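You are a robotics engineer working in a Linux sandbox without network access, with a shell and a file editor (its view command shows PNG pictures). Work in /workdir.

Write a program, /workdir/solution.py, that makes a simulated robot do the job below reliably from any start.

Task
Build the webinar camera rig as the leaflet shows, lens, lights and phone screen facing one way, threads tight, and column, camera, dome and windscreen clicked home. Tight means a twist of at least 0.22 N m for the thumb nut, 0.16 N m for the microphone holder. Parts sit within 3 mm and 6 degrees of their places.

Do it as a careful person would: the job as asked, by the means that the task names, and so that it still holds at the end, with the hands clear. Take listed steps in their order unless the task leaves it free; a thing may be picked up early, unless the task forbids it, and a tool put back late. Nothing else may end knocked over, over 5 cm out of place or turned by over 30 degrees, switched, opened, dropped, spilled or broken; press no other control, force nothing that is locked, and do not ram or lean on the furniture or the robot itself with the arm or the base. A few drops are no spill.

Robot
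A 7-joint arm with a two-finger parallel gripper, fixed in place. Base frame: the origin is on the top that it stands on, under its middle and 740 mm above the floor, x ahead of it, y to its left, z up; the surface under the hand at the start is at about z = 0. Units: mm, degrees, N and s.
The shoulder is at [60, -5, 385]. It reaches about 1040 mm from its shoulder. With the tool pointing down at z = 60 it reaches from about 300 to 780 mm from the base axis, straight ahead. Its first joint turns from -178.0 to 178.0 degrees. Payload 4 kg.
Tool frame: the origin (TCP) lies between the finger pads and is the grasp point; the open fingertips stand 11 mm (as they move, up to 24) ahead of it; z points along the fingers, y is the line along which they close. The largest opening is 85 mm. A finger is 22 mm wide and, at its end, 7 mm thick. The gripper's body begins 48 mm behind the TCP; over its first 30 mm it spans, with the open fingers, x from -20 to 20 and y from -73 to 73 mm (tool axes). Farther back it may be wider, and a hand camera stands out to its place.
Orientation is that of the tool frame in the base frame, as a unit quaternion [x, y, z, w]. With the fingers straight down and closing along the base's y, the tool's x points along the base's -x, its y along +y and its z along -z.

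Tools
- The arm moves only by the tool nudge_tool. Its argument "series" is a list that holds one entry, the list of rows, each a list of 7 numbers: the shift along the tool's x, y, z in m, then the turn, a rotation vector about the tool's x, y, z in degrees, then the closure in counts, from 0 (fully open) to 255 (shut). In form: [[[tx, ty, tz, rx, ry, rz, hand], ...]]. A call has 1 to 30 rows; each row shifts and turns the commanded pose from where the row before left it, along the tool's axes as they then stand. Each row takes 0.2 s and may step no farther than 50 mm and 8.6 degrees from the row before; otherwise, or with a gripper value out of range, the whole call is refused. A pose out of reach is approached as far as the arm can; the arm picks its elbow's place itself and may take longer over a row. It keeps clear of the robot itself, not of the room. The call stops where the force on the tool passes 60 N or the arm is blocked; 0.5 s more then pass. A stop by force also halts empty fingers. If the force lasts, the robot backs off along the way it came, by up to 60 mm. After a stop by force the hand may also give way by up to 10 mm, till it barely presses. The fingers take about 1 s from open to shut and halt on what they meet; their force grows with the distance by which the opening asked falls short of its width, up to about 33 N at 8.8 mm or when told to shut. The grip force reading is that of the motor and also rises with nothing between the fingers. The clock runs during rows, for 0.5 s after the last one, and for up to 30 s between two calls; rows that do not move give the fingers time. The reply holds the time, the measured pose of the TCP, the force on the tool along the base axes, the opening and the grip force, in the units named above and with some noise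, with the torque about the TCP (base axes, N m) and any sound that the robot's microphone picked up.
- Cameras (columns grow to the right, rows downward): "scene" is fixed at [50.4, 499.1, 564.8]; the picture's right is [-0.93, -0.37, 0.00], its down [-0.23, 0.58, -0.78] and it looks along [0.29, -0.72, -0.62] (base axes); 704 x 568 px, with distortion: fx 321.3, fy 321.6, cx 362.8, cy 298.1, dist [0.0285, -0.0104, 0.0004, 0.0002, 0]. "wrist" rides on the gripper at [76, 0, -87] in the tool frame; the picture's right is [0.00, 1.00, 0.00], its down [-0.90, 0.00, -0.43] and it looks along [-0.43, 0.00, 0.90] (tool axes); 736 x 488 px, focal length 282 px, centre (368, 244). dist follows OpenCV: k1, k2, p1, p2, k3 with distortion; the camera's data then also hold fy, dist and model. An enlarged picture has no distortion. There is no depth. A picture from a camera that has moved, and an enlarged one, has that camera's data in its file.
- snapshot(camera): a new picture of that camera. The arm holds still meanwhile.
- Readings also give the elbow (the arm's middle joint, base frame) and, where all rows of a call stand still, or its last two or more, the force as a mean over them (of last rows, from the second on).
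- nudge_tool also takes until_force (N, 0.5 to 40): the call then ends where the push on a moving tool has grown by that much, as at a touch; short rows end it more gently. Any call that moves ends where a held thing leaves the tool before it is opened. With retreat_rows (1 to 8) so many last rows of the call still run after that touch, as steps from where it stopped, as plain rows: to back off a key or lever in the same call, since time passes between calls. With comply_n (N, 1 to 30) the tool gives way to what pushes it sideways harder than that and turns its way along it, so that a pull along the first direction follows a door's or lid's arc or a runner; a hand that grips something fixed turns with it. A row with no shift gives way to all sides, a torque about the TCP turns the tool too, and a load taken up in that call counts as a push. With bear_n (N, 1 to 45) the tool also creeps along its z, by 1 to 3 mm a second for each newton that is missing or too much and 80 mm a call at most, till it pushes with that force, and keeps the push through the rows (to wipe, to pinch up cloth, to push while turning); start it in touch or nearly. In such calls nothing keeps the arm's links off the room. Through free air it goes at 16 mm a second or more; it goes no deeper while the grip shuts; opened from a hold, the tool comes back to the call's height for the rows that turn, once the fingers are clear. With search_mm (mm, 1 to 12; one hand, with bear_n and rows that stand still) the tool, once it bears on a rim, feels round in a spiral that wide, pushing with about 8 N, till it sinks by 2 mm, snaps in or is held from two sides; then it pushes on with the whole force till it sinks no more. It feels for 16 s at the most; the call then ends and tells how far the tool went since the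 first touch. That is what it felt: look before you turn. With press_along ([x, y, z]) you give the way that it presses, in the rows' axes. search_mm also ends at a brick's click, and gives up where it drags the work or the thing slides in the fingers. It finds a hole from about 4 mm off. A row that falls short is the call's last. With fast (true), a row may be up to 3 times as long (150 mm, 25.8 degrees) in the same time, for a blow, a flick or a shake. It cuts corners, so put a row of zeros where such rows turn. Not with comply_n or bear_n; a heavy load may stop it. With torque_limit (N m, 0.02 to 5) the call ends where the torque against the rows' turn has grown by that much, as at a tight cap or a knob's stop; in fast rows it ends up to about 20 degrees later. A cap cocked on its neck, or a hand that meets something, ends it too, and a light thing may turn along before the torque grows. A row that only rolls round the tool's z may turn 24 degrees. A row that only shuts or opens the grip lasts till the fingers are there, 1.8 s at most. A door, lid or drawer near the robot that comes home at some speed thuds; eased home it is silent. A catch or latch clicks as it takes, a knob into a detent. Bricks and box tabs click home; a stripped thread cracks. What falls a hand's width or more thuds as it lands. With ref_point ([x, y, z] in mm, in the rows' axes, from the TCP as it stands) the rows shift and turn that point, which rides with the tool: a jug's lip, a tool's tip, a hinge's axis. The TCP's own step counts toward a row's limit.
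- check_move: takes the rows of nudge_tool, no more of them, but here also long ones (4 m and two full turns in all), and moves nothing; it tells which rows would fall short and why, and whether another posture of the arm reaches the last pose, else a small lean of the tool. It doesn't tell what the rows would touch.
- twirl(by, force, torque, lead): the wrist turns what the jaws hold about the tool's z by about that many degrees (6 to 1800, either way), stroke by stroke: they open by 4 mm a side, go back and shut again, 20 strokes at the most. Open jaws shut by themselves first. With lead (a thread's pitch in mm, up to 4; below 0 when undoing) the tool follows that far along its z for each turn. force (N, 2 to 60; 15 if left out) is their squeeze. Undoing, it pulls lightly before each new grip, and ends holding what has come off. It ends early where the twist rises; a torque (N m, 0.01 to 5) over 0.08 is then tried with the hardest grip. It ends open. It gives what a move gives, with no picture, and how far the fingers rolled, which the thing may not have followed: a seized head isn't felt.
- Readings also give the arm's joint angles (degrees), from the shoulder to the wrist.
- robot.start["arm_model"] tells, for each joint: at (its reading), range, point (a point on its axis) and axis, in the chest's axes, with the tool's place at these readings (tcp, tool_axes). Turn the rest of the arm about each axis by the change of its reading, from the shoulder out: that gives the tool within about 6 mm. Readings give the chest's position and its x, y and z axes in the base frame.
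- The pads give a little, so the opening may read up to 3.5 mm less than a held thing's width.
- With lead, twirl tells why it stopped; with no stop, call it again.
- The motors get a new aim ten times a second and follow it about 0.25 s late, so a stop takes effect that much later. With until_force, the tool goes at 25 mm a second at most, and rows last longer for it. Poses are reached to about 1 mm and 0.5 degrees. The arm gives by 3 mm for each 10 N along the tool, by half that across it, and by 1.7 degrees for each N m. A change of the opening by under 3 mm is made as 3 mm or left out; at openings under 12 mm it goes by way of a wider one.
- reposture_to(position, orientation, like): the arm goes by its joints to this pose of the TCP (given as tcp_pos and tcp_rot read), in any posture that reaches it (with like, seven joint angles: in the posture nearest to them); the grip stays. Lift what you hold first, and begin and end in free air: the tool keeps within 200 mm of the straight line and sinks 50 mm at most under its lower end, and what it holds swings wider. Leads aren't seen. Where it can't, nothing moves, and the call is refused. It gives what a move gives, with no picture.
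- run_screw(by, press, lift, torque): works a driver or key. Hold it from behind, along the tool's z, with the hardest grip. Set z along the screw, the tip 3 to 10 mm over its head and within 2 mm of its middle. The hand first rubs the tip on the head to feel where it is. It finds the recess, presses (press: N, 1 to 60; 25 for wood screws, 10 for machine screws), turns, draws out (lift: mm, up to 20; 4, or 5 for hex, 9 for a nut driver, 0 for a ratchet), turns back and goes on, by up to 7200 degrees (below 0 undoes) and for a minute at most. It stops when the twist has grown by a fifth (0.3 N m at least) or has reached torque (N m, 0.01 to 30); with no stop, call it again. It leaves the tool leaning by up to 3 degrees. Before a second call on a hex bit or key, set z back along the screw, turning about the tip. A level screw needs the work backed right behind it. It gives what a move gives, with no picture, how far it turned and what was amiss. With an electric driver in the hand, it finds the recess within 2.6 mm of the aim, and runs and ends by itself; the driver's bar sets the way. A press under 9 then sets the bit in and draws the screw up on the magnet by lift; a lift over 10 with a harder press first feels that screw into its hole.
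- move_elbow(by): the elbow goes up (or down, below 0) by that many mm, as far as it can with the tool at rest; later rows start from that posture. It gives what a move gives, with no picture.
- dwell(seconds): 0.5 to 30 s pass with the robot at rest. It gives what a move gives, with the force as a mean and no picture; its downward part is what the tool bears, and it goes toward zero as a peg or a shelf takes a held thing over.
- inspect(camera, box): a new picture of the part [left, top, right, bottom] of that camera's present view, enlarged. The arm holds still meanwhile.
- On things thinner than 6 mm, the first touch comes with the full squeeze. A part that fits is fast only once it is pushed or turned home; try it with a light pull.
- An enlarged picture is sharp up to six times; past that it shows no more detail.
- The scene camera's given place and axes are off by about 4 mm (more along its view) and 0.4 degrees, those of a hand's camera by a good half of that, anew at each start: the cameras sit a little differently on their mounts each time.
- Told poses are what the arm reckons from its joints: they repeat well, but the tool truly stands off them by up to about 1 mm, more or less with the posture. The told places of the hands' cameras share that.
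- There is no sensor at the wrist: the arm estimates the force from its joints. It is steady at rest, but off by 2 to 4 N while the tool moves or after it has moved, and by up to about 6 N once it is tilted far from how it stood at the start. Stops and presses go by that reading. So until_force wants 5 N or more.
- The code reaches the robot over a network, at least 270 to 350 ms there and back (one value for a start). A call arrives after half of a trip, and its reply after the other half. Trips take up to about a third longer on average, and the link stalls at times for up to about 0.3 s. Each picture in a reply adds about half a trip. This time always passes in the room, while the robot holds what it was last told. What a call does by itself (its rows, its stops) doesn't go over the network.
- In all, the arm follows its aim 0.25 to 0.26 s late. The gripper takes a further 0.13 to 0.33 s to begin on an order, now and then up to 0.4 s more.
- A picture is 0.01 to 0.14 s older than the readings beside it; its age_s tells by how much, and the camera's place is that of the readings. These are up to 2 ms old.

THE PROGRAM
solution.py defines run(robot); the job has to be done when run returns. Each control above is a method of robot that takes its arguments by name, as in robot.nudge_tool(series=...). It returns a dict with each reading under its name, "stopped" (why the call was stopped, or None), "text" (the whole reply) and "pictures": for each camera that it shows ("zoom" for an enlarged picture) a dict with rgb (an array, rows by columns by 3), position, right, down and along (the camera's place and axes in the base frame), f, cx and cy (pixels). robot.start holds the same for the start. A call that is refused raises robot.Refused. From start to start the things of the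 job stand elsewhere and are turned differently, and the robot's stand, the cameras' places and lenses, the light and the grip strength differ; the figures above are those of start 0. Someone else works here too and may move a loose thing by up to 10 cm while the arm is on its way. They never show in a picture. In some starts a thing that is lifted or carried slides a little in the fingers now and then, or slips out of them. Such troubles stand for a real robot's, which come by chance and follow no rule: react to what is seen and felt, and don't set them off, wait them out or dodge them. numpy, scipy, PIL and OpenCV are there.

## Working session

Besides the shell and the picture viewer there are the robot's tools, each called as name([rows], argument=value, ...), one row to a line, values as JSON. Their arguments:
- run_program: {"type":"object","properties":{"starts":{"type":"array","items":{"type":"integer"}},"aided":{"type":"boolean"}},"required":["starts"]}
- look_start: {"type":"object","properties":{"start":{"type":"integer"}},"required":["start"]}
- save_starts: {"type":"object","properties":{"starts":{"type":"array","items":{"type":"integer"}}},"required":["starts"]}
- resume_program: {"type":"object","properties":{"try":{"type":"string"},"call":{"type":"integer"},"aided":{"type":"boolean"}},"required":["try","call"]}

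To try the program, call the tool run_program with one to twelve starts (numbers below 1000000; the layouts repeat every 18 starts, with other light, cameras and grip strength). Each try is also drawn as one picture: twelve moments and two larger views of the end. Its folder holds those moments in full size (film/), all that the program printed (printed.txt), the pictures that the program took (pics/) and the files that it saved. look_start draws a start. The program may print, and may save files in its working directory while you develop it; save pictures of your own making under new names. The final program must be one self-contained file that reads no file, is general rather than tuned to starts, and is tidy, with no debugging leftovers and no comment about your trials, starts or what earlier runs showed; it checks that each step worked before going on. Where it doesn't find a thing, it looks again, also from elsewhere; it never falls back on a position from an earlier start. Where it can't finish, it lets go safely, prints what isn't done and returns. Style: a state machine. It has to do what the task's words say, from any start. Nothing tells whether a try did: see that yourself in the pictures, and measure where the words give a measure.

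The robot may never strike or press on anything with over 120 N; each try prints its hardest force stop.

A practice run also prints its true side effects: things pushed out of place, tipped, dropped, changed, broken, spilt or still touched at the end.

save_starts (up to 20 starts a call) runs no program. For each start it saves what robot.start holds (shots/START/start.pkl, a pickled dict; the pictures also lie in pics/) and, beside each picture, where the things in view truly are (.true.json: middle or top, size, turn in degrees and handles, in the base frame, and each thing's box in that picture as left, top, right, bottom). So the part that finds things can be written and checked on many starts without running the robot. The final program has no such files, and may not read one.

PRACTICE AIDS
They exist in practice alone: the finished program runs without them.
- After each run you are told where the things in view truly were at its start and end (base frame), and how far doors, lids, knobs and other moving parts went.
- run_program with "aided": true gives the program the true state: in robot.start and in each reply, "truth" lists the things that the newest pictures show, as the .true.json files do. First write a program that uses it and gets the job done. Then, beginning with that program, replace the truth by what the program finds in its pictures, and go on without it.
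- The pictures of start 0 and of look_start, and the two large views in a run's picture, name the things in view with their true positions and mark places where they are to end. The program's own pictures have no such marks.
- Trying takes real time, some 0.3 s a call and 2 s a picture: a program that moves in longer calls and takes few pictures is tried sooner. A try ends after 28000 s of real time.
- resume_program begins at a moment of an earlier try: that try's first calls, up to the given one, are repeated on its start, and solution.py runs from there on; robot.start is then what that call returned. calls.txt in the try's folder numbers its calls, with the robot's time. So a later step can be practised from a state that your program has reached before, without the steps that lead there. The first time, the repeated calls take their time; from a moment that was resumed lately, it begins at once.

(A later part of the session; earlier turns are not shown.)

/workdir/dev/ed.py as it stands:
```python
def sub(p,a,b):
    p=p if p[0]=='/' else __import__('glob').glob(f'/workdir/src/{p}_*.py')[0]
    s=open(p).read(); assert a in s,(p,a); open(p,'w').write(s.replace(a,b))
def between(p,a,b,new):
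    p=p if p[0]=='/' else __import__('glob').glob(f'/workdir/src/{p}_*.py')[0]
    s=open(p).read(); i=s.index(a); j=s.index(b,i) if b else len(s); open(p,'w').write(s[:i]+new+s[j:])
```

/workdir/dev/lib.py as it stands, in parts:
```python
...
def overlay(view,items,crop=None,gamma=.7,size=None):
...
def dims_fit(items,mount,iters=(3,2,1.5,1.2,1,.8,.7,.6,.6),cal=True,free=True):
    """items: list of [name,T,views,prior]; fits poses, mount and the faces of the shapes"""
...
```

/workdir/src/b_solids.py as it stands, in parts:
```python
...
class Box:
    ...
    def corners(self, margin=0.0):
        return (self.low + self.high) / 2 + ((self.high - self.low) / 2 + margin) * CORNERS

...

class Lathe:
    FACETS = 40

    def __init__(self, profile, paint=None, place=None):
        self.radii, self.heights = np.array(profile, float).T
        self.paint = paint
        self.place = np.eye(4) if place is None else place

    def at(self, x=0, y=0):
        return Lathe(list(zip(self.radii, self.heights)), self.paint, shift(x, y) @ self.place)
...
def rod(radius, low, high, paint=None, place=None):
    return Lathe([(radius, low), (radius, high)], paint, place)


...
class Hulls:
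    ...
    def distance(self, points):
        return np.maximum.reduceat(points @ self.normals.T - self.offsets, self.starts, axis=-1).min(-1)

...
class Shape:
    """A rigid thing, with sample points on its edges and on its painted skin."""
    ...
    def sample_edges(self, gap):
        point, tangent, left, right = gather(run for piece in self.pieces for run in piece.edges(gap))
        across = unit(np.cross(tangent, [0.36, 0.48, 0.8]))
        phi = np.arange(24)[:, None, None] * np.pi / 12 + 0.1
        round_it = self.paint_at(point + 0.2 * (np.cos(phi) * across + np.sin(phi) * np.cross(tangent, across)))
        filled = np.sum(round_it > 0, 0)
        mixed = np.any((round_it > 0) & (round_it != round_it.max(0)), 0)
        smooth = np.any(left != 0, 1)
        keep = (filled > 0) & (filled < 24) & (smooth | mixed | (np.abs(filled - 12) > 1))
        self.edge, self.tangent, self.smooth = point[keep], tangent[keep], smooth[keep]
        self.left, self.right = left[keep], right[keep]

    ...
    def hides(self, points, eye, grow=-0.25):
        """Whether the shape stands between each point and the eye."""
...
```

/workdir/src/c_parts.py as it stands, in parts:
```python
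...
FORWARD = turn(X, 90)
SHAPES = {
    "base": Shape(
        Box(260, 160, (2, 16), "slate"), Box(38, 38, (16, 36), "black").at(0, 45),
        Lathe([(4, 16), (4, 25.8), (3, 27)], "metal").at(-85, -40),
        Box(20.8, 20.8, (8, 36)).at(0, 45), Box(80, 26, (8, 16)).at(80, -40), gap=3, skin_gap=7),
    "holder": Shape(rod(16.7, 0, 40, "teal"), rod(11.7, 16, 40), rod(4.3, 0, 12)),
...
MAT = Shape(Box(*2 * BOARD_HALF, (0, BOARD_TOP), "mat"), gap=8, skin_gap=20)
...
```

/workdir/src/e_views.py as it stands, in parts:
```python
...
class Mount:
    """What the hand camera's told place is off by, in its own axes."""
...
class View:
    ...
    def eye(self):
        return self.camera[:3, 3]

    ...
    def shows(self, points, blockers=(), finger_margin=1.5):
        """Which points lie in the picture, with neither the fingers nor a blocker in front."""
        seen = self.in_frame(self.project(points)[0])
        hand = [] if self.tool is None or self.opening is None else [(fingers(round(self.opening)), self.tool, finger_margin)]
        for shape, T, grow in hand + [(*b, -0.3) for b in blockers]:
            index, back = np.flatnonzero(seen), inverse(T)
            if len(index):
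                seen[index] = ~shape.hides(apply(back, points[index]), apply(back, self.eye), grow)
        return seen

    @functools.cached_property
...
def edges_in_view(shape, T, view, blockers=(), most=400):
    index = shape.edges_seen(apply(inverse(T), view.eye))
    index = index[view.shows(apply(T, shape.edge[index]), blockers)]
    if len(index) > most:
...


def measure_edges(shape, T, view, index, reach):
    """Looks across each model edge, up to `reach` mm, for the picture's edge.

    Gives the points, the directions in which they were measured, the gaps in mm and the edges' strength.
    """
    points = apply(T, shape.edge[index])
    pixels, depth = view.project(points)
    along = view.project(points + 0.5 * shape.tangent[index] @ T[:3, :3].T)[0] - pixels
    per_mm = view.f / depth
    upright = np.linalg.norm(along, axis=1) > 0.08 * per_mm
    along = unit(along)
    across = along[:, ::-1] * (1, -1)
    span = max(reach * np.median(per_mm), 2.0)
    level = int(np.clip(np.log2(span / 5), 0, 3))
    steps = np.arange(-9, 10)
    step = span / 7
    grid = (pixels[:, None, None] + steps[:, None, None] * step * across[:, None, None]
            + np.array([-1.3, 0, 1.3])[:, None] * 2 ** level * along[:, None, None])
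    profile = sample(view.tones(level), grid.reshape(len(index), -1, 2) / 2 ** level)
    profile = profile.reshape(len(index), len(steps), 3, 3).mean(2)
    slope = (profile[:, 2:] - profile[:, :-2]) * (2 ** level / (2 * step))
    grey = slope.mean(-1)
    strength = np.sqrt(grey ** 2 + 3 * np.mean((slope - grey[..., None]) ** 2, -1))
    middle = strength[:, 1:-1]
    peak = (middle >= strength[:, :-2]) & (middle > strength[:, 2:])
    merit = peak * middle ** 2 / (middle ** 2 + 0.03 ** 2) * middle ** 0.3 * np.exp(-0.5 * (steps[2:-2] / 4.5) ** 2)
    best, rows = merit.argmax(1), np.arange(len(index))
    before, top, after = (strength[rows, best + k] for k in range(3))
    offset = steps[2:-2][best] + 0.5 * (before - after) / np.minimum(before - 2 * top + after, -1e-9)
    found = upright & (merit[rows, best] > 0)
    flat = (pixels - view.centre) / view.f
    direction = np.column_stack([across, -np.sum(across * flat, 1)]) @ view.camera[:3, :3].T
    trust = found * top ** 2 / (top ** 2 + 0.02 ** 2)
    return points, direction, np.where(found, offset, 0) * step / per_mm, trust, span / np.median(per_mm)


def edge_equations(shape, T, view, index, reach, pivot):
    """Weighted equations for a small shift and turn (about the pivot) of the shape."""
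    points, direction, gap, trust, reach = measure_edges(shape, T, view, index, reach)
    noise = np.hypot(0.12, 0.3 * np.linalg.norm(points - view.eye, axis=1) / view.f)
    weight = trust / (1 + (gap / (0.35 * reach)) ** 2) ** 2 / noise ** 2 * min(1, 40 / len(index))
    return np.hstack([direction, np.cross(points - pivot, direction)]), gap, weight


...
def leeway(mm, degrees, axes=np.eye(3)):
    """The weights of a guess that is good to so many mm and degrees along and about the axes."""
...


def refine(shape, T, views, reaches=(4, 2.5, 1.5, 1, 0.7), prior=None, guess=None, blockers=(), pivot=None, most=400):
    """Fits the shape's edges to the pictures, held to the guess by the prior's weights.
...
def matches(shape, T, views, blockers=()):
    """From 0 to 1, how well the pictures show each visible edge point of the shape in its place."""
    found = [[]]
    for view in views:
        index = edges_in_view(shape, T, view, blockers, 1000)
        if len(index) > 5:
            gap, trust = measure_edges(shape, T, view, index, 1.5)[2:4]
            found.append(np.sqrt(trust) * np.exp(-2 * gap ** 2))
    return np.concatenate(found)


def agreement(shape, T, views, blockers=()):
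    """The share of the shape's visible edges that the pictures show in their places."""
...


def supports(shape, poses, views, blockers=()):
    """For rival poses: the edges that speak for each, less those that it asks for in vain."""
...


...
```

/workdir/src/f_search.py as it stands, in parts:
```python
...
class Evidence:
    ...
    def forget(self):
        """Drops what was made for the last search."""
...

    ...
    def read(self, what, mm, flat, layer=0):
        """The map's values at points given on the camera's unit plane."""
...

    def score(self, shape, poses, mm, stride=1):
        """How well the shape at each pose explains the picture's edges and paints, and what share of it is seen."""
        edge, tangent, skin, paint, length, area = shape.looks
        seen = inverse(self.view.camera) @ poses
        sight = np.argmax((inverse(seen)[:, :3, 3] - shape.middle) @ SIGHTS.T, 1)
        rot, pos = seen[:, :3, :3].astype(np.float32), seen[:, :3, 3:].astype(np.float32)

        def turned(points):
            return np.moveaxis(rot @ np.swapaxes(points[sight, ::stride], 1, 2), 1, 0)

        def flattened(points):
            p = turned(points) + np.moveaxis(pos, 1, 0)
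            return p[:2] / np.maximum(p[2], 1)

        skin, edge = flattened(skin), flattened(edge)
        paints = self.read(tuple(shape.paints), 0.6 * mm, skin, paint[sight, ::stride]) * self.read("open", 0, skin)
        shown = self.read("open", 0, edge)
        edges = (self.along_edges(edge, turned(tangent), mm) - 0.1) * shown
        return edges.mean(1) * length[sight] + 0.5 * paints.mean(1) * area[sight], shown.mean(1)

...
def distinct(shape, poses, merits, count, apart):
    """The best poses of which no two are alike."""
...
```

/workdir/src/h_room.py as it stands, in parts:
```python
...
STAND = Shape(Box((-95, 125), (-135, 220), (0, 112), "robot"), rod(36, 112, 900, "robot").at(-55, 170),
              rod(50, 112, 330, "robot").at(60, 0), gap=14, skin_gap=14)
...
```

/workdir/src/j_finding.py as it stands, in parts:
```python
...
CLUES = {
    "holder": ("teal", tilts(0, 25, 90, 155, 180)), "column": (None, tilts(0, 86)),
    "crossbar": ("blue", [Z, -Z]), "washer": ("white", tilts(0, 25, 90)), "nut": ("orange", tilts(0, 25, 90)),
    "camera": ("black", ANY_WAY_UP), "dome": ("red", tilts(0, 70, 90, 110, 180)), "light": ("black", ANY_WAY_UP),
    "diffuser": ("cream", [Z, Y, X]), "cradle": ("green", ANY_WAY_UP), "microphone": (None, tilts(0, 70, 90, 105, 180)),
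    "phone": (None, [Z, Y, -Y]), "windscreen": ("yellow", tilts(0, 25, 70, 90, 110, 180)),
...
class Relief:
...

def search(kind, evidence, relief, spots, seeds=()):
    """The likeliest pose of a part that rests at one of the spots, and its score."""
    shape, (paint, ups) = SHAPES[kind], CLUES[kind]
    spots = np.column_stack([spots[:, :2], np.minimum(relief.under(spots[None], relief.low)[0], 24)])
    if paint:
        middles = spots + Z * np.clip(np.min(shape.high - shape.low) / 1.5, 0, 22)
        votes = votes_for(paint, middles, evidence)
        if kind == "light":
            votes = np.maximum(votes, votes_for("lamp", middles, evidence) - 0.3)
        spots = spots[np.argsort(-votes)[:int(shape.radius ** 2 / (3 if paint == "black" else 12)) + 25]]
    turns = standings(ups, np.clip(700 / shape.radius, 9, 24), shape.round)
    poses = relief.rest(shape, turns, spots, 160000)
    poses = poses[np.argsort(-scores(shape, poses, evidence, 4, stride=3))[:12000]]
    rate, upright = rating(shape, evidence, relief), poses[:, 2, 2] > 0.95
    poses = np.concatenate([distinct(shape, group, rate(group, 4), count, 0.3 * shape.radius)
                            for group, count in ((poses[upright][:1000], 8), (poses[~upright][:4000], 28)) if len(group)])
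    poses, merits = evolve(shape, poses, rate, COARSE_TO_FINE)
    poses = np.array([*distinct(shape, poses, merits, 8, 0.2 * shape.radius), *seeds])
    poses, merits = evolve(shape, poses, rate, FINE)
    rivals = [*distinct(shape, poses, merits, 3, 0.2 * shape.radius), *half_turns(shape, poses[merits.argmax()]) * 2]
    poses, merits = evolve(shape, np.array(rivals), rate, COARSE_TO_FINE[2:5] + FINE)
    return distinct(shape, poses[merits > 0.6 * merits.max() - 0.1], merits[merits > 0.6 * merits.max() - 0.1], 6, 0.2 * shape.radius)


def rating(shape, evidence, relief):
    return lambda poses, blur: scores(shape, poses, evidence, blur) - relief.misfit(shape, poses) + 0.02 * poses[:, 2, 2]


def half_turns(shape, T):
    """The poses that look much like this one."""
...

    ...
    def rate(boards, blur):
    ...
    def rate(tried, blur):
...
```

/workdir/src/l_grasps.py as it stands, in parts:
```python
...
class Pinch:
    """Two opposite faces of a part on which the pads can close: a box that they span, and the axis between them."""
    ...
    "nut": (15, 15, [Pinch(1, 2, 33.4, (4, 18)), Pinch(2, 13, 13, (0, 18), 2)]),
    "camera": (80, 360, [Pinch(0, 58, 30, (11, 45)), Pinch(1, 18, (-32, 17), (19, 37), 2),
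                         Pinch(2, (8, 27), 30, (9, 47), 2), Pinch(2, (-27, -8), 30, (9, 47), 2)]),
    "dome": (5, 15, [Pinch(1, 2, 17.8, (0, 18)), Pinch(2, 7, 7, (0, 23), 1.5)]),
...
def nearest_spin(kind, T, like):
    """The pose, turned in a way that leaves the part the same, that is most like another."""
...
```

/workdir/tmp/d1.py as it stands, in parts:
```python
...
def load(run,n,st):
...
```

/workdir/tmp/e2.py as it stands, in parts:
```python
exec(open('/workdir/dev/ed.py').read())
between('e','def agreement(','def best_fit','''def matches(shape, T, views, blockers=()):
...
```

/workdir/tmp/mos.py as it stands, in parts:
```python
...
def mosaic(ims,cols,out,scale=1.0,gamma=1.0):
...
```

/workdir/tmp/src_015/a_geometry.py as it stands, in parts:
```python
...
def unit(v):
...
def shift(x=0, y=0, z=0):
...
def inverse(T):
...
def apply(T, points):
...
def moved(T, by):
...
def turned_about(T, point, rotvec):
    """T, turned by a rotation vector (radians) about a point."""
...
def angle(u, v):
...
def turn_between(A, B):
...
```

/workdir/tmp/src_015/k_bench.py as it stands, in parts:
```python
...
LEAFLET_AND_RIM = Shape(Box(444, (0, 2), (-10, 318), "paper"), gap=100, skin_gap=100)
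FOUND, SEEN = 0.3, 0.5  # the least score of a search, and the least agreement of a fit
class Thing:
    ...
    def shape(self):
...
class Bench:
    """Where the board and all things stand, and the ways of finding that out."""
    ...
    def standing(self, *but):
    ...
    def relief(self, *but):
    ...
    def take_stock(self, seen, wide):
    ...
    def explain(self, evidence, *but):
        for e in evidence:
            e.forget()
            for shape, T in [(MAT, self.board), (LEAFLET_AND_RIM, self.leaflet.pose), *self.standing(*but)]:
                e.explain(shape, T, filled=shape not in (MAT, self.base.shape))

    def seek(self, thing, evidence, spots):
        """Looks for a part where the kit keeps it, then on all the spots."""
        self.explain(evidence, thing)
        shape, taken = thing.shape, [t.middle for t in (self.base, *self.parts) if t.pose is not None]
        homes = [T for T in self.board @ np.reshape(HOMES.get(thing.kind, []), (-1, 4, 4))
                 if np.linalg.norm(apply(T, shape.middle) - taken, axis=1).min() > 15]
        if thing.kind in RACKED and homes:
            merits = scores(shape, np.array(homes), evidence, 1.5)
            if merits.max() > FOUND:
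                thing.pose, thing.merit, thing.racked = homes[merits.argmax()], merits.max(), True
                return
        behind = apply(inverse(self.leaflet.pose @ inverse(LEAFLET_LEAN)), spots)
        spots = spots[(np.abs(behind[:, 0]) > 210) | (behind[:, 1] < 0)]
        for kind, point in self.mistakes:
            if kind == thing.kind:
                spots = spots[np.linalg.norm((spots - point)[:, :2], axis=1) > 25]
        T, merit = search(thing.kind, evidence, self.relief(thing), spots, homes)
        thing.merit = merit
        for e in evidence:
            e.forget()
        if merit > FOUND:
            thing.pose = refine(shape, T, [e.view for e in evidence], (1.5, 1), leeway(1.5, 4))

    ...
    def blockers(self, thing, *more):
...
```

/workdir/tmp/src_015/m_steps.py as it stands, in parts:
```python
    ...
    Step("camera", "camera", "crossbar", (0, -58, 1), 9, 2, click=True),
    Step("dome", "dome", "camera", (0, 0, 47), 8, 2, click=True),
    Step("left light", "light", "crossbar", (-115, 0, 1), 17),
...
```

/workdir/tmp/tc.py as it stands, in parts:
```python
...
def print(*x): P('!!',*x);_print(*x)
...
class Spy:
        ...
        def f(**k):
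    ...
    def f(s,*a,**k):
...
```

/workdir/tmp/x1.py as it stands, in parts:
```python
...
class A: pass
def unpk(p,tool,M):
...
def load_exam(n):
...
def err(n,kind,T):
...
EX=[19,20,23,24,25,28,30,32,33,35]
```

```bash
cd /workdir; cat > tmp/x3.py <<'EOF'
exec(open('/workdir/tmp/x1.py').read())
R=sum([pickle.load(open(f'/workdir/tmp/x2_{k}.pkl','rb')) for k in 'ab'],[])
for n,i,kind,C,sc,su,ag,T0,m0 in R:
    k=np.argmax(su+sc*.5);o=np.argsort(-(su+sc*.5));e=err(n,kind,C[k]);sh=SHAPES[kind]
    def differs(A,B): return (angle(A[:3,2],B[:3,2]) if sh.round or kind=='column' else turn_between(nearest_spin(kind,A,B),B))>25
    riv=[j for j in o if differs(C[j],C[k])]
    flag='**' if e[0]>3 or abs(e[1])>6 else ''
    close=riv and (sc[k]-sc[riv[0]]<.08 or su[k]-su[riv[0]]<.08)
    if flag or close or ag[k]<.55 or differs(T0,C[k]):
        print(n,i,kind,flag,f'e{e[0]:.1f} t{e[1]:.0f} m0 {m0:.2f} sc {sc[k]:.2f} su {su[k]:.2f} ag {ag[k]:.2f}',f'rival sc {sc[riv[0]]:.2f} su {su[riv[0]]:.2f}' if riv else '','surveyflip'*bool(differs(T0,C[k])))
print(len(R))
for kind in CLUES:
    a=[r[6][np.argmax(r[5]+r[4]*.5)] for r in R if r[2]==kind]
    if a: print(kind,np.sort(a).round(2))
EOF
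timeout 100 python3 tmp/x3.py
```

```text
19 10 camera  e0.9 t2 m0 0.70 sc 0.82 su 0.21 ag 0.59 rival sc 0.70 su 0.16 
20 10 camera  e1.8 t2 m0 0.79 sc 0.82 su 0.16 ag 0.56 rival sc 0.69 su 0.13 
20 13 column ** e3.7 t-0 m0 0.83 sc 0.98 su 0.32 ag 0.70 rival sc 0.50 su 0.05 
20 12 light ** e208.2 t72 m0 0.68 sc 0.64 su 0.07 ag 0.46 rival sc 0.61 su 0.08 
23 10 camera  e1.7 t2 m0 0.66 sc 0.72 su 0.17 ag 0.57 rival sc 0.62 su 0.14 
23 13 column ** e3.7 t1 m0 0.70 sc 0.85 su 0.21 ag 0.61 rival sc 0.44 su 0.06 
23 11 light  e0.4 t-0 m0 1.17 sc 1.23 su 0.28 ag 0.68 rival sc 0.95 su 0.21 
23 9 cradle  e1.3 t-1 m0 1.19 sc 1.32 su 0.49 ag 0.87 rival sc 1.35 su 0.44 
24 6 nut  e0.6 t1 m0 1.00 sc 1.28 su 0.34 ag 0.82 rival sc 1.10 su 0.27 
24 13 column ** e3.5 t2 m0 0.58 sc 0.63 su 0.23 ag 0.62 rival sc 0.43 su 0.19 
24 10 camera  e0.3 t2 m0 0.60 sc 0.67 su 0.20 ag 0.59 rival sc 0.54 su 0.13 
25 10 camera  e1.9 t2 m0 0.65 sc 0.68 su 0.22 ag 0.60 rival sc 0.50 su 0.15 
25 13 column ** e3.6 t-0 m0 0.82 sc 0.77 su 0.23 ag 0.61 rival sc 0.42 su 0.10 
28 10 camera  e1.2 t2 m0 0.77 sc 0.80 su 0.18 ag 0.56 rival sc 0.68 su 0.11 
30 10 camera  e0.8 t3 m0 0.61 sc 0.69 su 0.18 ag 0.57 rival sc 0.57 su 0.11 
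32 10 camera ** e1.3 t177 m0 0.64 sc 0.64 su 0.24 ag 0.62 rival sc 0.75 su 0.17 surveyflip
32 13 column ** e3.2 t0 m0 0.48 sc 0.81 su 0.24 ag 0.64 rival sc 0.47 su 0.16 
32 12 light ** e160.8 t-69 m0 0.59 sc 0.47 su 0.09 ag 0.49 rival sc 0.50 su 0.05 surveyflip
33 10 camera  e1.1 t1 m0 0.62 sc 0.74 su 0.15 ag 0.54 rival sc 0.62 su 0.09 
33 9 cradle  e0.9 t-1 m0 1.08 sc 1.23 su 0.50 ag 0.86 rival sc 1.21 su 0.28 
33 12 light ** e216.8 t-41 m0 0.67 sc 0.56 su 0.06 ag 0.45 rival sc 0.51 su 0.03 surveyflip
35 13 column ** e3.4 t1 m0 0.57 sc 0.63 su 0.34 ag 0.74 rival sc 0.30 su 0.15 
35 10 camera  e1.4 t2 m0 0.64 sc 0.80 su 0.16 ag 0.57 rival sc 0.75 su 0.13 
100
holder [0.74 0.75 0.77 0.78 0.78 0.81 0.83 0.83 0.87 0.87]
column [0.61 0.61 0.62 0.64 0.67 0.7  0.72 0.74 0.75 0.76]
nut [0.77 0.77 0.78 0.79 0.79 0.8  0.82 0.82 0.84 0.85]
camera [0.54 0.56 0.56 0.57 0.57 0.57 0.59 0.59 0.6  0.62]
dome [0.69 0.73 0.74 0.75 0.76 0.77 0.77 0.78 0.78 0.8 ]
light [0.45 0.46 0.49 0.64 0.66 0.67 0.68 0.68 0.69 0.73 0.75 0.76 0.77 0.78 0.79 0.8  0.82 0.82 0.82 0.86]
cradle [0.75 0.78 0.8  0.82 0.83 0.84 0.84 0.85 0.86 0.87]
microphone [0.62 0.63 0.63 0.67 0.68 0.69 0.69 0.73 0.74 0.82]
windscreen [0.68 0.68 0.69 0.7  0.74 0.76 0.8  0.81 0.84 0.84]
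```

```bash
cd /workdir; cat > tmp/x4.py <<'EOF'
exec(open('/workdir/tmp/x1.py').read())
R=sum([pickle.load(open(f'/workdir/tmp/x2_{k}.pkl','rb')) for k in 'ab'],[])
ims=[]
for n0,i0 in eval(sys.argv[1]):
    n,i,kind,C,sc,su,ag,T0,m0=[r for r in R if r[:2]==(n0,i0)][0];k=np.argmax(su+sc*.5)
    b,L=load_exam(n);t,views=[x for x in L if x[0] is b.parts[i]][0]
    for v in views: ims.append(overlay(v,[(t.shape,C[k])],1.3,size=380))
mosaic(ims,4,'/workdir/tmp/a.jpg')
EOF
timeout 100 python3 tmp/x4.py "[(32,10),(20,10),(33,10),(20,12),(32,12),(33,12)]"
```

```text
(no output)
```

View /workdir/tmp/a.jpg

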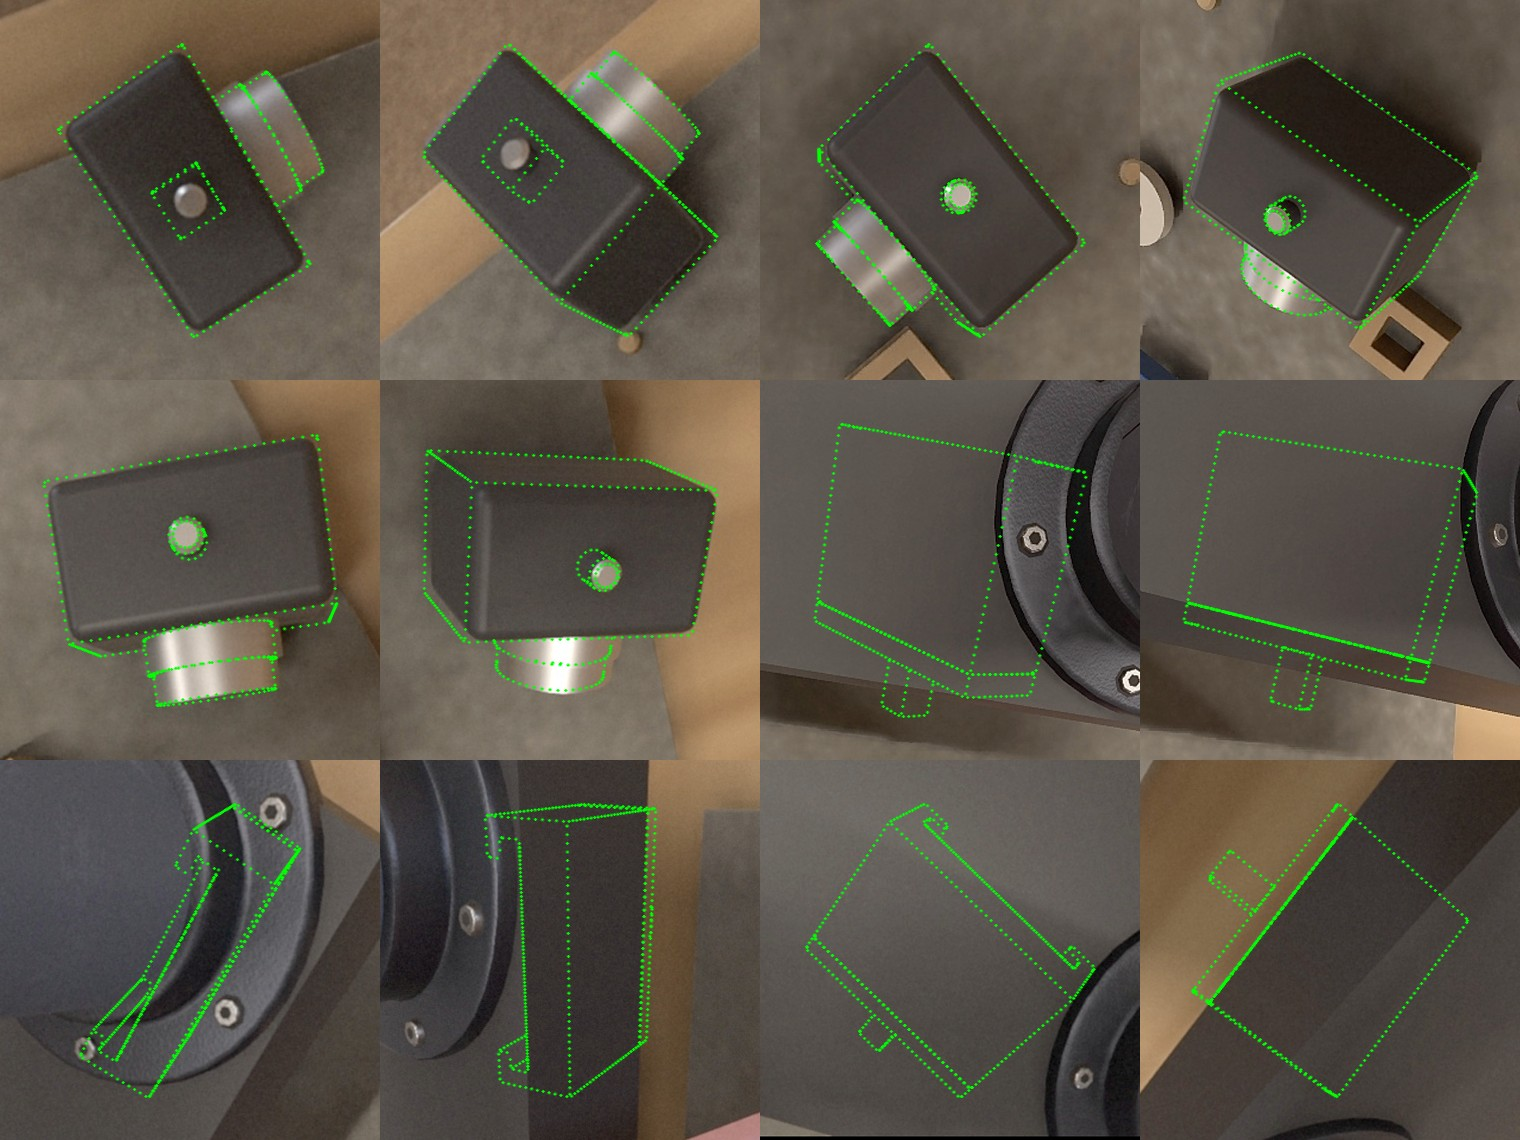

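```bash
cd /workdir; cat > tmp/e3.py <<'EOF'
exec(open('/workdir/dev/ed.py').read())
sub('b','''class Lathe:
''','''class RoundedBox(Box):
    ARC = np.radians(np.arange(0, 91, 15))

    def __init__(self, x, y, z, radius, paint):
        super().__init__(x, y, z, paint)
        self.radius, self.core = radius, Box(*zip(self.low + radius, self.high - radius))

    def inside(self, p):
        return np.linalg.norm(p - np.clip(p, self.core.low, self.core.high), axis=-1) < self.radius

    def planes(self):
        normals = unit(np.array([n for n in itertools.product((-1, 0, 1), repeat=3) if any(n)]))
        return normals, np.max(normals @ self.core.corners().T, 1) + self.radius - 0.2 * (np.abs(normals).max(1) < 1)

    def edges(self, gap):
        """The lines along each rounding that may be its outline, and its crest."""
        for points, tangent, _, _ in self.core.edges(gap):
            sides = np.diag(np.sign(points[0] - (self.low + self.high) / 2))[tangent == 0]
            for phi in self.ARC:
                left, out, right = (np.array([np.cos(a), np.sin(a)]) @ sides for a in phi + self.ARC[1] * np.arange(-0.5, 1, 0.5))
                yield points + self.radius * out, tangent, left, right
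            yield points + self.radius * unit(sides.sum(0)), tangent, np.zeros(3), np.zeros(3)


class Lathe:
''')
sub('b','keep = (filled > 0) & (filled < 24) & (smooth | mixed | (np.abs(filled - 12) > 1))','keep = (filled > 0) & (filled < 24) & (smooth | mixed | (np.abs(filled - 12) > 1) | crest)')
EOF
sed -n '/def sample_edges/,/def sample_skin/p' src/b_solids.py | head -3
```

```text
    def sample_edges(self, gap):
        point, tangent, left, right = gather(run for piece in self.pieces for run in piece.edges(gap))
        across = unit(np.cross(tangent, [0.36, 0.48, 0.8]))
```

```bash
cd /workdir; python3 - <<'EOF'
s=open('tmp/e3.py').read()
s=s.replace('''tangent, np.zeros(3), np.zeros(3)\n\n\nclass Lathe''','''tangent, sides[0], -sides[1]\n\n\nclass Lathe''')
s=s[:s.index("sub('b','keep =")]
s+='''sub('c','Box(58, 34, (9, 47), "black"), Box(12, 12, (0, 9), "metal"), Lathe(','RoundedBox(58, 34, (9, 47), 3, "black"), Box(12, 12, (0, 9), "metal"),\\n        Lathe(')
'''
open('tmp/e3.py','w').write(s)
EOF
python3 tmp/e3.py; cat > tmp/x5.py <<'EOF'
exec(open('/workdir/tmp/x1.py').read())
R=sum([pickle.load(open(f'/workdir/tmp/x2_{k}.pkl','rb')) for k in 'ab'],[])
D=[]
for n in EX:
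    b,L=load_exam(n)
    for t,views in L:
        n_,i,kind,C,sc,su,ag,T0,m0=[r for r in R if r[:2]==(n,b.parts.index(t))][0]
        T=C[np.argmax(su+sc*.5)]
        if (n,i)==(32,10): T=T0
        if err(n,kind,T)[0]>10: continue
        T=refine(t.shape,T,views,(1.5,1,.7),leeway(1.5,4),blockers=b.blockers(t))
        D.append((n,i,kind,T))
pickle.dump(D,open('/workdir/data/exam_truth.pkl','wb'))
for r in (2,2.5,3,3.5,4):
    SHAPES['camera']=sh=Shape(RoundedBox(58,34,(9,47),r,'black'),*SHAPES['camera'].pieces[1:]);a=[]
    for n,i,kind,T in D:
        if kind=='camera':
            b,L=load_exam(n);views=[v for t,v in L if t is b.parts[i]][0]
            T=refine(sh,T,views,(1.5,1,.7),leeway(1.5,4));a.append(agreement(sh,T,views))
    print(r,np.array(a))
EOF
timeout 300 python3 tmp/x5.py; sed -i 's/k=np.argmax(su+sc\*.5)$/T=[d[3] for d in pickle.load(open("data\/exam_truth.pkl","rb")) if d[:2]==(n,i)][0]/; s/C\[k\]/T/' tmp/x4.py; timeout 100 python3 tmp/x4.py "[(32,10),(20,10),(24,10),(33,10)]"
```

```text
2 [0.64 0.65 0.64 0.66 0.63 0.62 0.61 0.59 0.6  0.61]
2.5 [0.64 0.66 0.65 0.67 0.64 0.63 0.61 0.59 0.61 0.61]
3 [0.65 0.66 0.66 0.66 0.64 0.63 0.6  0.59 0.62 0.63]
3.5 [0.67 0.66 0.67 0.65 0.63 0.63 0.62 0.62 0.62 0.6 ]
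4 [0.67 0.65 0.65 0.65 0.63 0.62 0.65 0.64 0.63 0.6 ]
```

View /workdir/tmp/a.jpg

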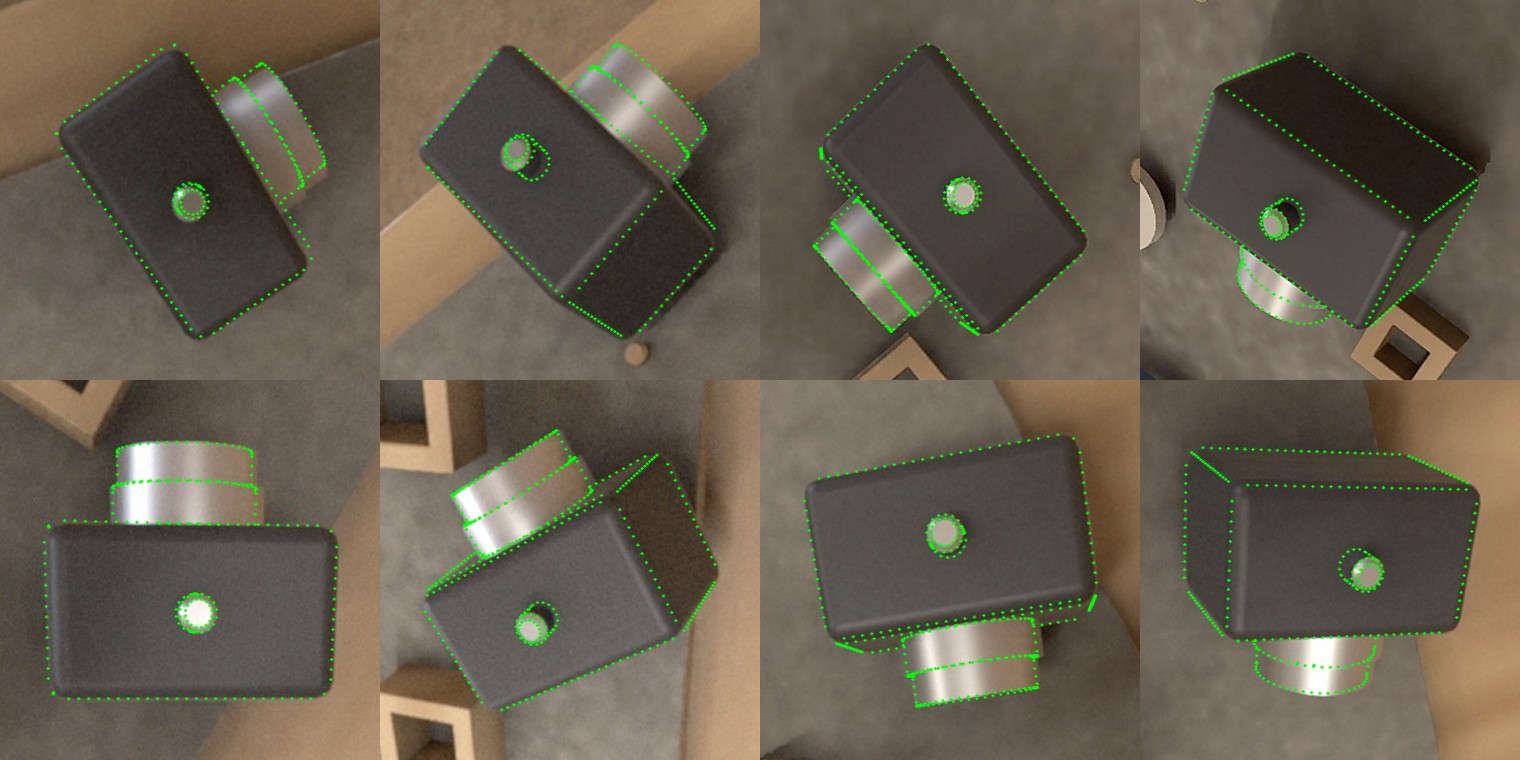

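```bash
cd /workdir; cat > tmp/x6.py <<'EOF'
exec(open('/workdir/tmp/x1.py').read())
import inspect
src=open('/workdir/src/e_views.py').read();src=src[src.index('def measure_edges'):src.index('def edge_equations')]
new=src.replace("np.array([-1.3, 0, 1.3])[:, None] * 2 ** level *","np.arange(-2, 3)[:, None] * max(1.1 * 2 ** level, ALONG * np.median(per_mm)) *").replace('len(steps), 3, 3)','len(steps), 5, 3)').replace('trust, span /','np.where(found,top,0), span /').replace('def measure_edges','def me2')
old=src.replace('trust, span /','np.where(found,top,0), span /').replace('def measure_edges','def me1');exec(new);exec(old)
D=pickle.load(open('/workdir/data/exam_truth.pkl','rb'));rng=np.random.default_rng(0);out=[]
for n in EX:
    b,L=load_exam(n)
    for t,views in L:
        d=[d for d in D if d[:2]==(n,b.parts.index(t))];bl=b.blockers(t)
        P=[('true',d[0][3])] if d else [('false',t.pose)]
        if d:
            T=d[0][3];P+=[('off',moved(turned_about(T,apply(T,t.shape.middle),Z*rng.uniform(.4,1)),np.r_[unit(rng.normal(size=2))*rng.uniform(8,25),0]))]
            P+=[('flip',F) for F in half_turns(t.shape,T) if not(t.kind=='cradle' and abs(F[:3,2]@T[:3,2]-1)<.01) and not(t.kind=='column' and F[:3,2]@T[:3,2]>0)]
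        for lab,T in P:
            T=refine(t.shape,T,views,(2.5,1.5,1,.7),leeway(1.5,4),blockers=bl);M=[]
            for f,ALONG in((me1,0),(me2,0),(me2,.4)):
                m=[f(t.shape,T,v,idx,1.5)[2:4] for v in views for idx in [edges_in_view(t.shape,T,v,bl,1000)] if len(idx)>5]
                M.append(np.hstack(m) if m else np.zeros((2,0)))
            out.append((n,b.parts.index(t),t.kind,lab,M))
pickle.dump(out,open('/workdir/tmp/x6.pkl','wb'))
EOF
OMP_NUM_THREADS=1 timeout 500 python3 tmp/x6.py; cat > tmp/x7.py <<'EOF'
import pickle,numpy as np
O=pickle.load(open('/workdir/tmp/x6.pkl','rb'))
for k in range(3):
  for floor,pw,w in((.02,.5,2),(.01,1,2),(.015,1,2),(.01,1,4),(.015,1,4),(.007,1,4),(.01,1,8)):
    def m(o):
        g,t=o[4][k];return (t*t/(t*t+floor**2))**pw*np.exp(-w*g*g)
    A={l:np.array([m(o).sum()/(len(m(o))+10) for o in O if o[3]==l]) for l in('true','off','false')}
    c=(np.percentile(A['true'],5)+np.percentile(A['off'],60))/2-.05;d=[]
    for o in O:
        if o[3]=='true':
            d+=[((m(o)-c).sum()-(m(f)-c).sum())/len(m(o)) for f in O if f[:2]==o[:2] and f[3]=='flip']
    print(k,floor,pw,w,'true',np.percentile(A['true'],[0,5,25,50]).round(2),'off',np.percentile(A['off'],[50,90,100]).round(2),'false',A['false'].round(2),'flip',np.sort(d)[[0,1,2,5,10]].round(3))
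EOF
python3 tmp/x7.py
```

```text
0 0.02 0.5 2 true [0.61 0.63 0.69 0.76] off [0.31 0.36 0.41] false [0.23 0.36 0.25] flip [0.049 0.053 0.06  0.069 0.082]
0 0.01 1 2 true [0.61 0.64 0.7  0.77] off [0.33 0.39 0.44] false [0.24 0.39 0.28] flip [0.043 0.049 0.057 0.064 0.08 ]
0 0.015 1 2 true [0.6  0.62 0.68 0.75] off [0.26 0.32 0.38] false [0.17 0.31 0.18] flip [0.056 0.059 0.068 0.077 0.092]
0 0.01 1 4 true [0.52 0.55 0.63 0.7 ] off [0.26 0.3  0.35] false [0.18 0.3  0.21] flip [0.036 0.047 0.051 0.06  0.076]
0 0.015 1 4 true [0.51 0.53 0.62 0.69] off [0.2  0.24 0.29] false [0.13 0.24 0.14] flip [0.046 0.055 0.058 0.071 0.087]
0 0.007 1 4 true [0.53 0.56 0.63 0.71] off [0.3  0.34 0.39] false [0.23 0.35 0.27] flip [0.029 0.039 0.045 0.052 0.066]
0 0.01 1 8 true [0.43 0.47 0.54 0.61] off [0.19 0.23 0.27] false [0.13 0.23 0.15] flip [0.023 0.033 0.047 0.054 0.069]
1 0.02 0.5 2 true [0.6  0.62 0.69 0.76] off [0.29 0.34 0.39] false [0.22 0.33 0.22] flip [0.053 0.056 0.061 0.068 0.088]
1 0.01 1 2 true [0.61 0.64 0.7  0.76] off [0.31 0.37 0.42] false [0.22 0.36 0.23] flip [0.047 0.052 0.06  0.062 0.086]
1 0.015 1 2 true [0.59 0.62 0.68 0.75] off [0.24 0.3  0.36] false [0.16 0.28 0.15] flip [0.06  0.062 0.071 0.076 0.093]
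1 0.01 1 4 true [0.52 0.55 0.62 0.7 ] off [0.24 0.29 0.33] false [0.17 0.28 0.17] flip [0.04  0.05  0.054 0.061 0.084]
1 0.015 1 4 true [0.51 0.53 0.61 0.69] off [0.19 0.23 0.28] false [0.12 0.22 0.11] flip [0.05  0.058 0.062 0.073 0.093]
1 0.007 1 4 true [0.53 0.57 0.63 0.71] off [0.29 0.33 0.37] false [0.22 0.33 0.23] flip [0.033 0.043 0.046 0.053 0.073]
1 0.01 1 8 true [0.43 0.47 0.54 0.61] off [0.18 0.22 0.26] false [0.13 0.21 0.12] flip [0.028 0.036 0.047 0.055 0.074]
2 0.02 0.5 2 true [0.6  0.62 0.69 0.75] off [0.28 0.34 0.38] false [0.22 0.32 0.22] flip [0.049 0.055 0.061 0.069 0.089]
2 0.01 1 2 true [0.61 0.63 0.7  0.76] off [0.3  0.36 0.41] false [0.22 0.35 0.24] flip [0.043 0.05  0.059 0.064 0.087]
2 0.015 1 2 true [0.59 0.62 0.68 0.75] off [0.23 0.29 0.34] false [0.16 0.27 0.15] flip [0.057 0.061 0.069 0.078 0.094]
2 0.01 1 4 true [0.52 0.55 0.62 0.7 ] off [0.23 0.28 0.31] false [0.17 0.27 0.17] flip [0.035 0.048 0.052 0.064 0.089]
2 0.015 1 4 true [0.51 0.53 0.61 0.68] off [0.18 0.22 0.26] false [0.12 0.21 0.11] flip [0.047 0.056 0.06  0.072 0.092]
2 0.007 1 4 true [0.53 0.56 0.63 0.7 ] off [0.28 0.32 0.36] false [0.22 0.32 0.23] flip [0.027 0.041 0.045 0.056 0.079]
2 0.01 1 8 true [0.43 0.47 0.53 0.61] off [0.17 0.21 0.25] false [0.12 0.21 0.12] flip [0.023 0.035 0.048 0.058 0.073]
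```

```bash
cd /workdir; cat > tmp/e4.py <<'EOF'
exec(open('/workdir/dev/ed.py').read())
sub('e','top ** 2 + 0.02 ** 2','top ** 2 + 0.015 ** 2')
sub('e','np.sqrt(trust) * np.exp','trust * np.exp')
EOF
python3 tmp/e4.py; cat > tmp/x8.py <<'EOF'
exec(open('/workdir/tmp/x1.py').read())
D=pickle.load(open('/workdir/data/exam_truth.pkl','rb'));S=[]
for n,i,kind,T in D:
    if kind=='camera':
        b,L=load_exam(n);S.append([T,[v for t,v in L if t is b.parts[i]][0]])
def mk(p):
    x,y,z0,z1,r,r1,l1,r2,l2,lz,pr,pz=p
    return Shape(RoundedBox(x,y,(z0,z1),r,'black'),Box(12,12,(0,z0),'metal'),Lathe([(pr,z1),(pr,pz-1),(pr-1,pz)],'metal'),rod(r1,y/2,l1,'metal',shift(z=lz)@FORWARD),rod(r2,l1,l2,'metal',shift(z=lz)@FORWARD),skin_gap=20)
def ev(p,keep=False):
    sh=mk(p);a=[]
    for s in S:
        T=refine(sh,s[0],s[1],(1.2,.7),leeway(1.5,4),most=150);a.append(agreement(sh,T,s[1]))
        if keep: s[0]=T
    return np.mean(a)
p=np.array([58,34,9,47,3,15,25,14,32,28,3.6,55.]);best=ev(p,True);print(best)
for step in (1,.6,.4):
    for k in range(len(p)):
        for sg in(-1,1):
            imp=False
            while True:
                q=p.copy();q[k]+=sg*step*(.5 if k in(5,7,10) else 1);e=ev(q)
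                if e>best+.001: p,best,imp=q,ev(q,True),True
                else: break
            if imp:break
    print(p,best,flush=True)
print([(round(s[0][2,3],1),round(angle(s[0][:3,2],Z),1)) for s in S])
EOF
OMP_NUM_THREADS=1 timeout 550 python3 tmp/x8.py
```

```text
0.6166533274300277
[58.  33.   8.  49.   3.  16.  25.  14.5 32.  29.   3.6 55. ] 0.6973650603469741
[57.4 33.6  8.6 49.   3.6 16.  25.  14.5 32.  29.   3.6 55. ] 0.7192797198031121
[57.8 33.6  8.6 49.   4.  16.  25.  14.5 32.  29.   3.6 55. ] 0.7268868184303207
[(np.float64(-0.2), np.float64(0.1)), (np.float64(6.9), np.float64(0.0)), (np.float64(7.8), np.float64(0.5)), (np.float64(7.9), np.float64(0.5)), (np.float64(6.6), np.float64(0.4)), (np.float64(8.2), np.float64(0.4)), (np.float64(8.9), np.float64(0.7)), (np.float64(8.8), np.float64(0.9)), (np.float64(8.6), np.float64(0.7)), (np.float64(8.2), np.float64(0.5))]
```

```bash
cd /workdir; cat > tmp/e5.py <<'EOF'
exec(open('/workdir/dev/ed.py').read())
between('c','        RoundedBox(58','    "dome"','''        RoundedBox(58, 34, (9, 49), 4, "black"), Box(12, 12, (0, 9), "metal"),
        Lathe([(3.6, 49), (3.6, 55), (2.6, 56)], "metal"),
        rod(16, 17, 25, "metal", shift(z=29) @ FORWARD), rod(14.5, 25, 32, "metal", shift(z=29) @ FORWARD)),
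''')
sub('m','"camera", (0, 0, 47), 8, 2,','"camera", (0, 0, 49), 7, 1.5,')
sub('l','''"camera": (80, 360, [Pinch(0, 58, 30, (11, 45)), Pinch(1, 18, (-32, 17), (19, 37), 2),
                         Pinch(2, (8, 27), 30, (9, 47), 2), Pinch(2, (-27, -8), 30, (9, 47), 2)]),''','''"camera": (80, 360, [Pinch(0, 58, 28, (12, 46)), Pinch(1, 18, (-32, 17), (20, 38), 2),
                         Pinch(2, (8, 26), 28, (9, 49), 2), Pinch(2, (-26, -8), 28, (9, 49), 2)]),''')
EOF
python3 tmp/e5.py; cat > tmp/x9.py <<'EOF'
exec(open('/workdir/tmp/x1.py').read())
D=pickle.load(open('/workdir/data/exam_truth.pkl','rb'))
for kind in sys.argv[1].split(','):
    items=[]
    for n,i,k,T in D:
        if k==kind:
            b,L=load_exam(n);items.append([k,T,[v for t,v in L if t is b.parts[i]][0],leeway(1.0,2)])
    dims_fit(items[:12],Mount(),(1.5,1.2,1,1,.8,.7,.6,.6),cal=False)
EOF
export OMP_NUM_THREADS=1; (timeout 500 python3 tmp/x9.py light,column,microphone,cradle & timeout 500 python3 tmp/x9.py holder,nut,dome,windscreen; wait) | grep -v ^mount
```

```text
holder: L[16.9 0.4 16.7 39.9] L[11.7 16.0 11.6 40.1] L[(4.3) (0) (4.3) (12)] 
nut: L[16.8 4.9 16.8 17.9] L[(9) (0) (9) (4)] L[4.3 -0.6 4.2 18.0] 
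dome: L[9.0 -0.1 8.8 18.3 4.9 23.1] L[3.7 -0.2 (3.7) (9)] 
windscreen: L[18.1 -0.2 18.1 27.5 16.0 35.7 3.0 40.5] L[9.7 -0.2 (9.8) (26)] 
light: B[-36.9 37.0 -1.9 12.0 23.5 72.7] B[-36.8 36.9 -11.9 11.7 17.2 22.8] B[-37.0 -27.1 -11.6 -2.0 23.2 72.9] B[27.2 37.1 -11.8 -2.1 23.3 73.0] B[-29.2 29.9 -2.2 (-1) 24.6 71.4] B[-5.1 5.2 -5.0 4.9 -0.1 17.1] B[-32.3 32.2 -8.9 -1.8 22.4 73.0] 
column: B[-9.7 9.9 -10.2 10.2 0.3 119.9] B[-17.6 17.6 -17.7 17.9 119.8 124.3] B[-6.8 6.9 -7.2 7.2 124.6 132.7] L[3.9 132.6 3.8 153.7 3.2 155.2] 
microphone: L[11.0 0.8 11.0 61.1] L[9.4 61.0 9.5 85.1 7.5 87.2] 
cradle: B[-38.9 38.9 -11.9 11.9 -0.3 33.8] B[-33.9 33.8 -5.3 5.5 9.1 33.9] 
```

```bash
cd /workdir; cat > tmp/e6.py <<'EOF'
exec(open('/workdir/dev/ed.py').read())
sub('e','''        for shape, T, grow in hand + [(*b, -0.3) for b in blockers]:
            index, back = np.flatnonzero(seen), inverse(T)
            if len(index):
                seen[index] = ~shape.hides(apply(back, points[index]), apply(back, self.eye), grow)
        return seen
''','''        eye = self.eye
        for shape, T, grow in hand + [(*b, -0.3) for b in blockers]:
            middle = apply(T, shape.middle)
            share = np.clip((middle - eye) @ (points - eye).T / np.sum(np.square(points - eye), 1), 0, 1)
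            index = np.flatnonzero(seen & (np.linalg.norm(eye + share[:, None] * (points - eye) - middle, axis=1) < shape.radius + 2))
            if len(index):
                back = inverse(T)
                seen[index] = ~shape.hides(apply(back, points[index]), apply(back, eye), grow)
        return seen
''')
sub('j','''def search(kind, evidence, relief, spots, seeds=()):
    """The likeliest pose of a part that rests at one of the spots, and its score."""''','''def search(kind, evidence, relief, spots, seeds=(), blockers=()):
    """The likeliest pose of a part that rests at one of the spots, and its agreement with the pictures."""''')
between('j','''    return distinct(shape, poses[merits > 0.6''','''def rating''','''    rivals = distinct(shape, poses[merits > merits.max() - 0.4], merits[merits > merits.max() - 0.4], 6, 0.2 * shape.radius)
    views = [e.view for e in evidence]
    fits = np.array([refine(shape, T, views, (1.5, 1), leeway(1.5, 4), blockers=blockers, most=200) for T in rivals])
    T = fits[np.argmax(supports(shape, fits, views, blockers) + 0.25 * rate(fits, 1.5))]
    T = refine(shape, T, views, (1, 0.7), leeway(1.5, 4), blockers=blockers)
    return T, agreement(shape, T, views, blockers)


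''')
sub('k','[(MAT, self.board), (LEAFLET_AND_RIM, self.leaflet.pose), *self.standing(*but)]','[(MAT, self.board), (STAND, np.eye(4)), (LEAFLET_AND_RIM, self.leaflet.pose), *self.standing(*but)]')
sub('k','''        spots = spots[(np.abs(behind[:, 0]) > 210) | (behind[:, 1] < 0)]
''','''        spots = spots[((np.abs(behind[:, 0]) > 210) | (behind[:, 1] < 0)) & (STAND.body.distance(spots * (1, 1, 0) + Z) > 5)]
''')
between('k','''        T, merit = search(thing.kind, evidence, self.relief(thing), spots, homes)''','''    def score(''','''        T, merit = search(thing.kind, evidence, self.relief(thing), spots, homes, self.standing(thing))
        thing.merit = merit
        for e in evidence:
            e.forget()
        if merit > FOUND:
            thing.pose = T

''')
EOF
python3 tmp/e6.py; cat > tmp/s4.py <<'EOF'
exec(open('/workdir/tmp/x1.py').read())
def survey(path):
    a=A();a.mount=Mount();b=Bench(a);seen,wide,b.board=pickle.load(open(path+'/survey.pkl','rb'))
    seen={z:[unpk(*x,a.mount) for x in vs] for z,vs in seen.items()};wide=[unpk(*x,a.mount) for x in wide]
    b.take_stock(seen,wide);return b,seen
if __name__=='__main__':
  for n in eval(sys.argv[1]):
    path=f'/workdir/runs/016_start{n}' if n>17 else sorted(glob.glob(f'/workdir/runs/*_start{n}/survey.pkl'))[-1][:-11]
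    t=time.time();b,_=survey(path);line=f'{n} {time.time()-t:.0f}s: '
    for p in b.parts:
        if not p.racked: line+=f'{p.kind[:3]} {p.merit:.2f} '
        if p.pose is None: line+='**LOST** ';continue
        e,dt,_=err(n,p.kind,p.pose)
        if e>5 or abs(dt)>7: line+=f'**e{e:.0f} t{dt:.0f}** '
    print(line,flush=True)
    pickle.dump((b.board,b.leaflet.pose,[(p.kind,p.pose) for p in b.parts]),open(f'data/st{n%18}.pkl','wb'))
EOF
export OMP_NUM_THREADS=1; (timeout 570 python3 tmp/s4.py "EX[:5]+[0,3]" & timeout 570 python3 tmp/s4.py "EX[5:]+[9,14]"; wait)
```

```text
28 47s: hol 0.67 nut 0.68 win 0.71 dom 0.59 cra 0.79 cam 0.66 lig 0.70 lig 0.71 col 0.66 mic 0.63 
19 48s: hol 0.75 nut 0.66 win 0.74 dom 0.57 cra 0.80 cam 0.70 lig 0.73 lig 0.76 col 0.67 mic 0.81 
20 49s: hol 0.67 nut 0.69 win 0.65 dom 0.66 cra 0.78 cam 0.66 lig 0.61 lig 0.74 col 0.73 mic 0.65 
30 50s: hol 0.72 nut 0.66 win 0.62 dom 0.48 **e1 t-8** cra 0.75 cam 0.64 lig 0.65 lig 0.60 col 0.65 mic 0.59 
32 47s: hol 0.56 nut 0.63 win 0.57 dom 0.50 **e2 t12** cra 0.75 cam 0.56 lig 0.66 lig 0.63 col 0.61 mic 0.59 
23 47s: hol 0.58 nut 0.64 win 0.63 dom 0.53 cra 0.76 cam 0.54 lig 0.57 lig 0.59 col 0.56 mic 0.54 
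33 46s: hol 0.56 nut 0.66 win 0.58 dom 0.58 cra 0.68 cam 0.51 lig 0.69 lig 0.63 col 0.61 mic 0.57 
24 46s: hol 0.51 nut 0.52 win 0.59 dom 0.56 cra 0.62 cam 0.50 lig 0.60 lig 0.57 col 0.58 mic 0.56 
25 43s: hol 0.68 nut 0.62 win 0.75 dom 0.51 cra 0.64 cam 0.63 lig 0.64 lig 0.62 col 0.61 mic 0.65 
35 44s: hol 0.74 nut 0.69 win 0.73 dom 0.60 cra 0.74 cam 0.63 lig 0.70 lig 0.62 col 0.69 mic 0.62 
0 44s: hol 0.76 nut 0.73 win 0.73 dom 0.57 cra 0.79 cam 0.74 lig 0.71 lig 0.73 col 0.70 mic 0.79 
9 45s: hol 0.72 nut 0.68 win 0.66 dom 0.64 cra 0.71 cam 0.68 lig 0.76 lig 0.73 col 0.69 mic 0.72 
3 44s: hol 0.64 nut 0.61 win 0.70 dom 0.56 cra 0.72 cam 0.54 lig 0.64 lig 0.63 col 0.53 mic 0.63 
14 44s: hol 0.70 nut 0.71 win 0.56 dom 0.56 cra 0.74 cam 0.62 lig 0.65 lig 0.63 col 0.62 mic 0.67 
```

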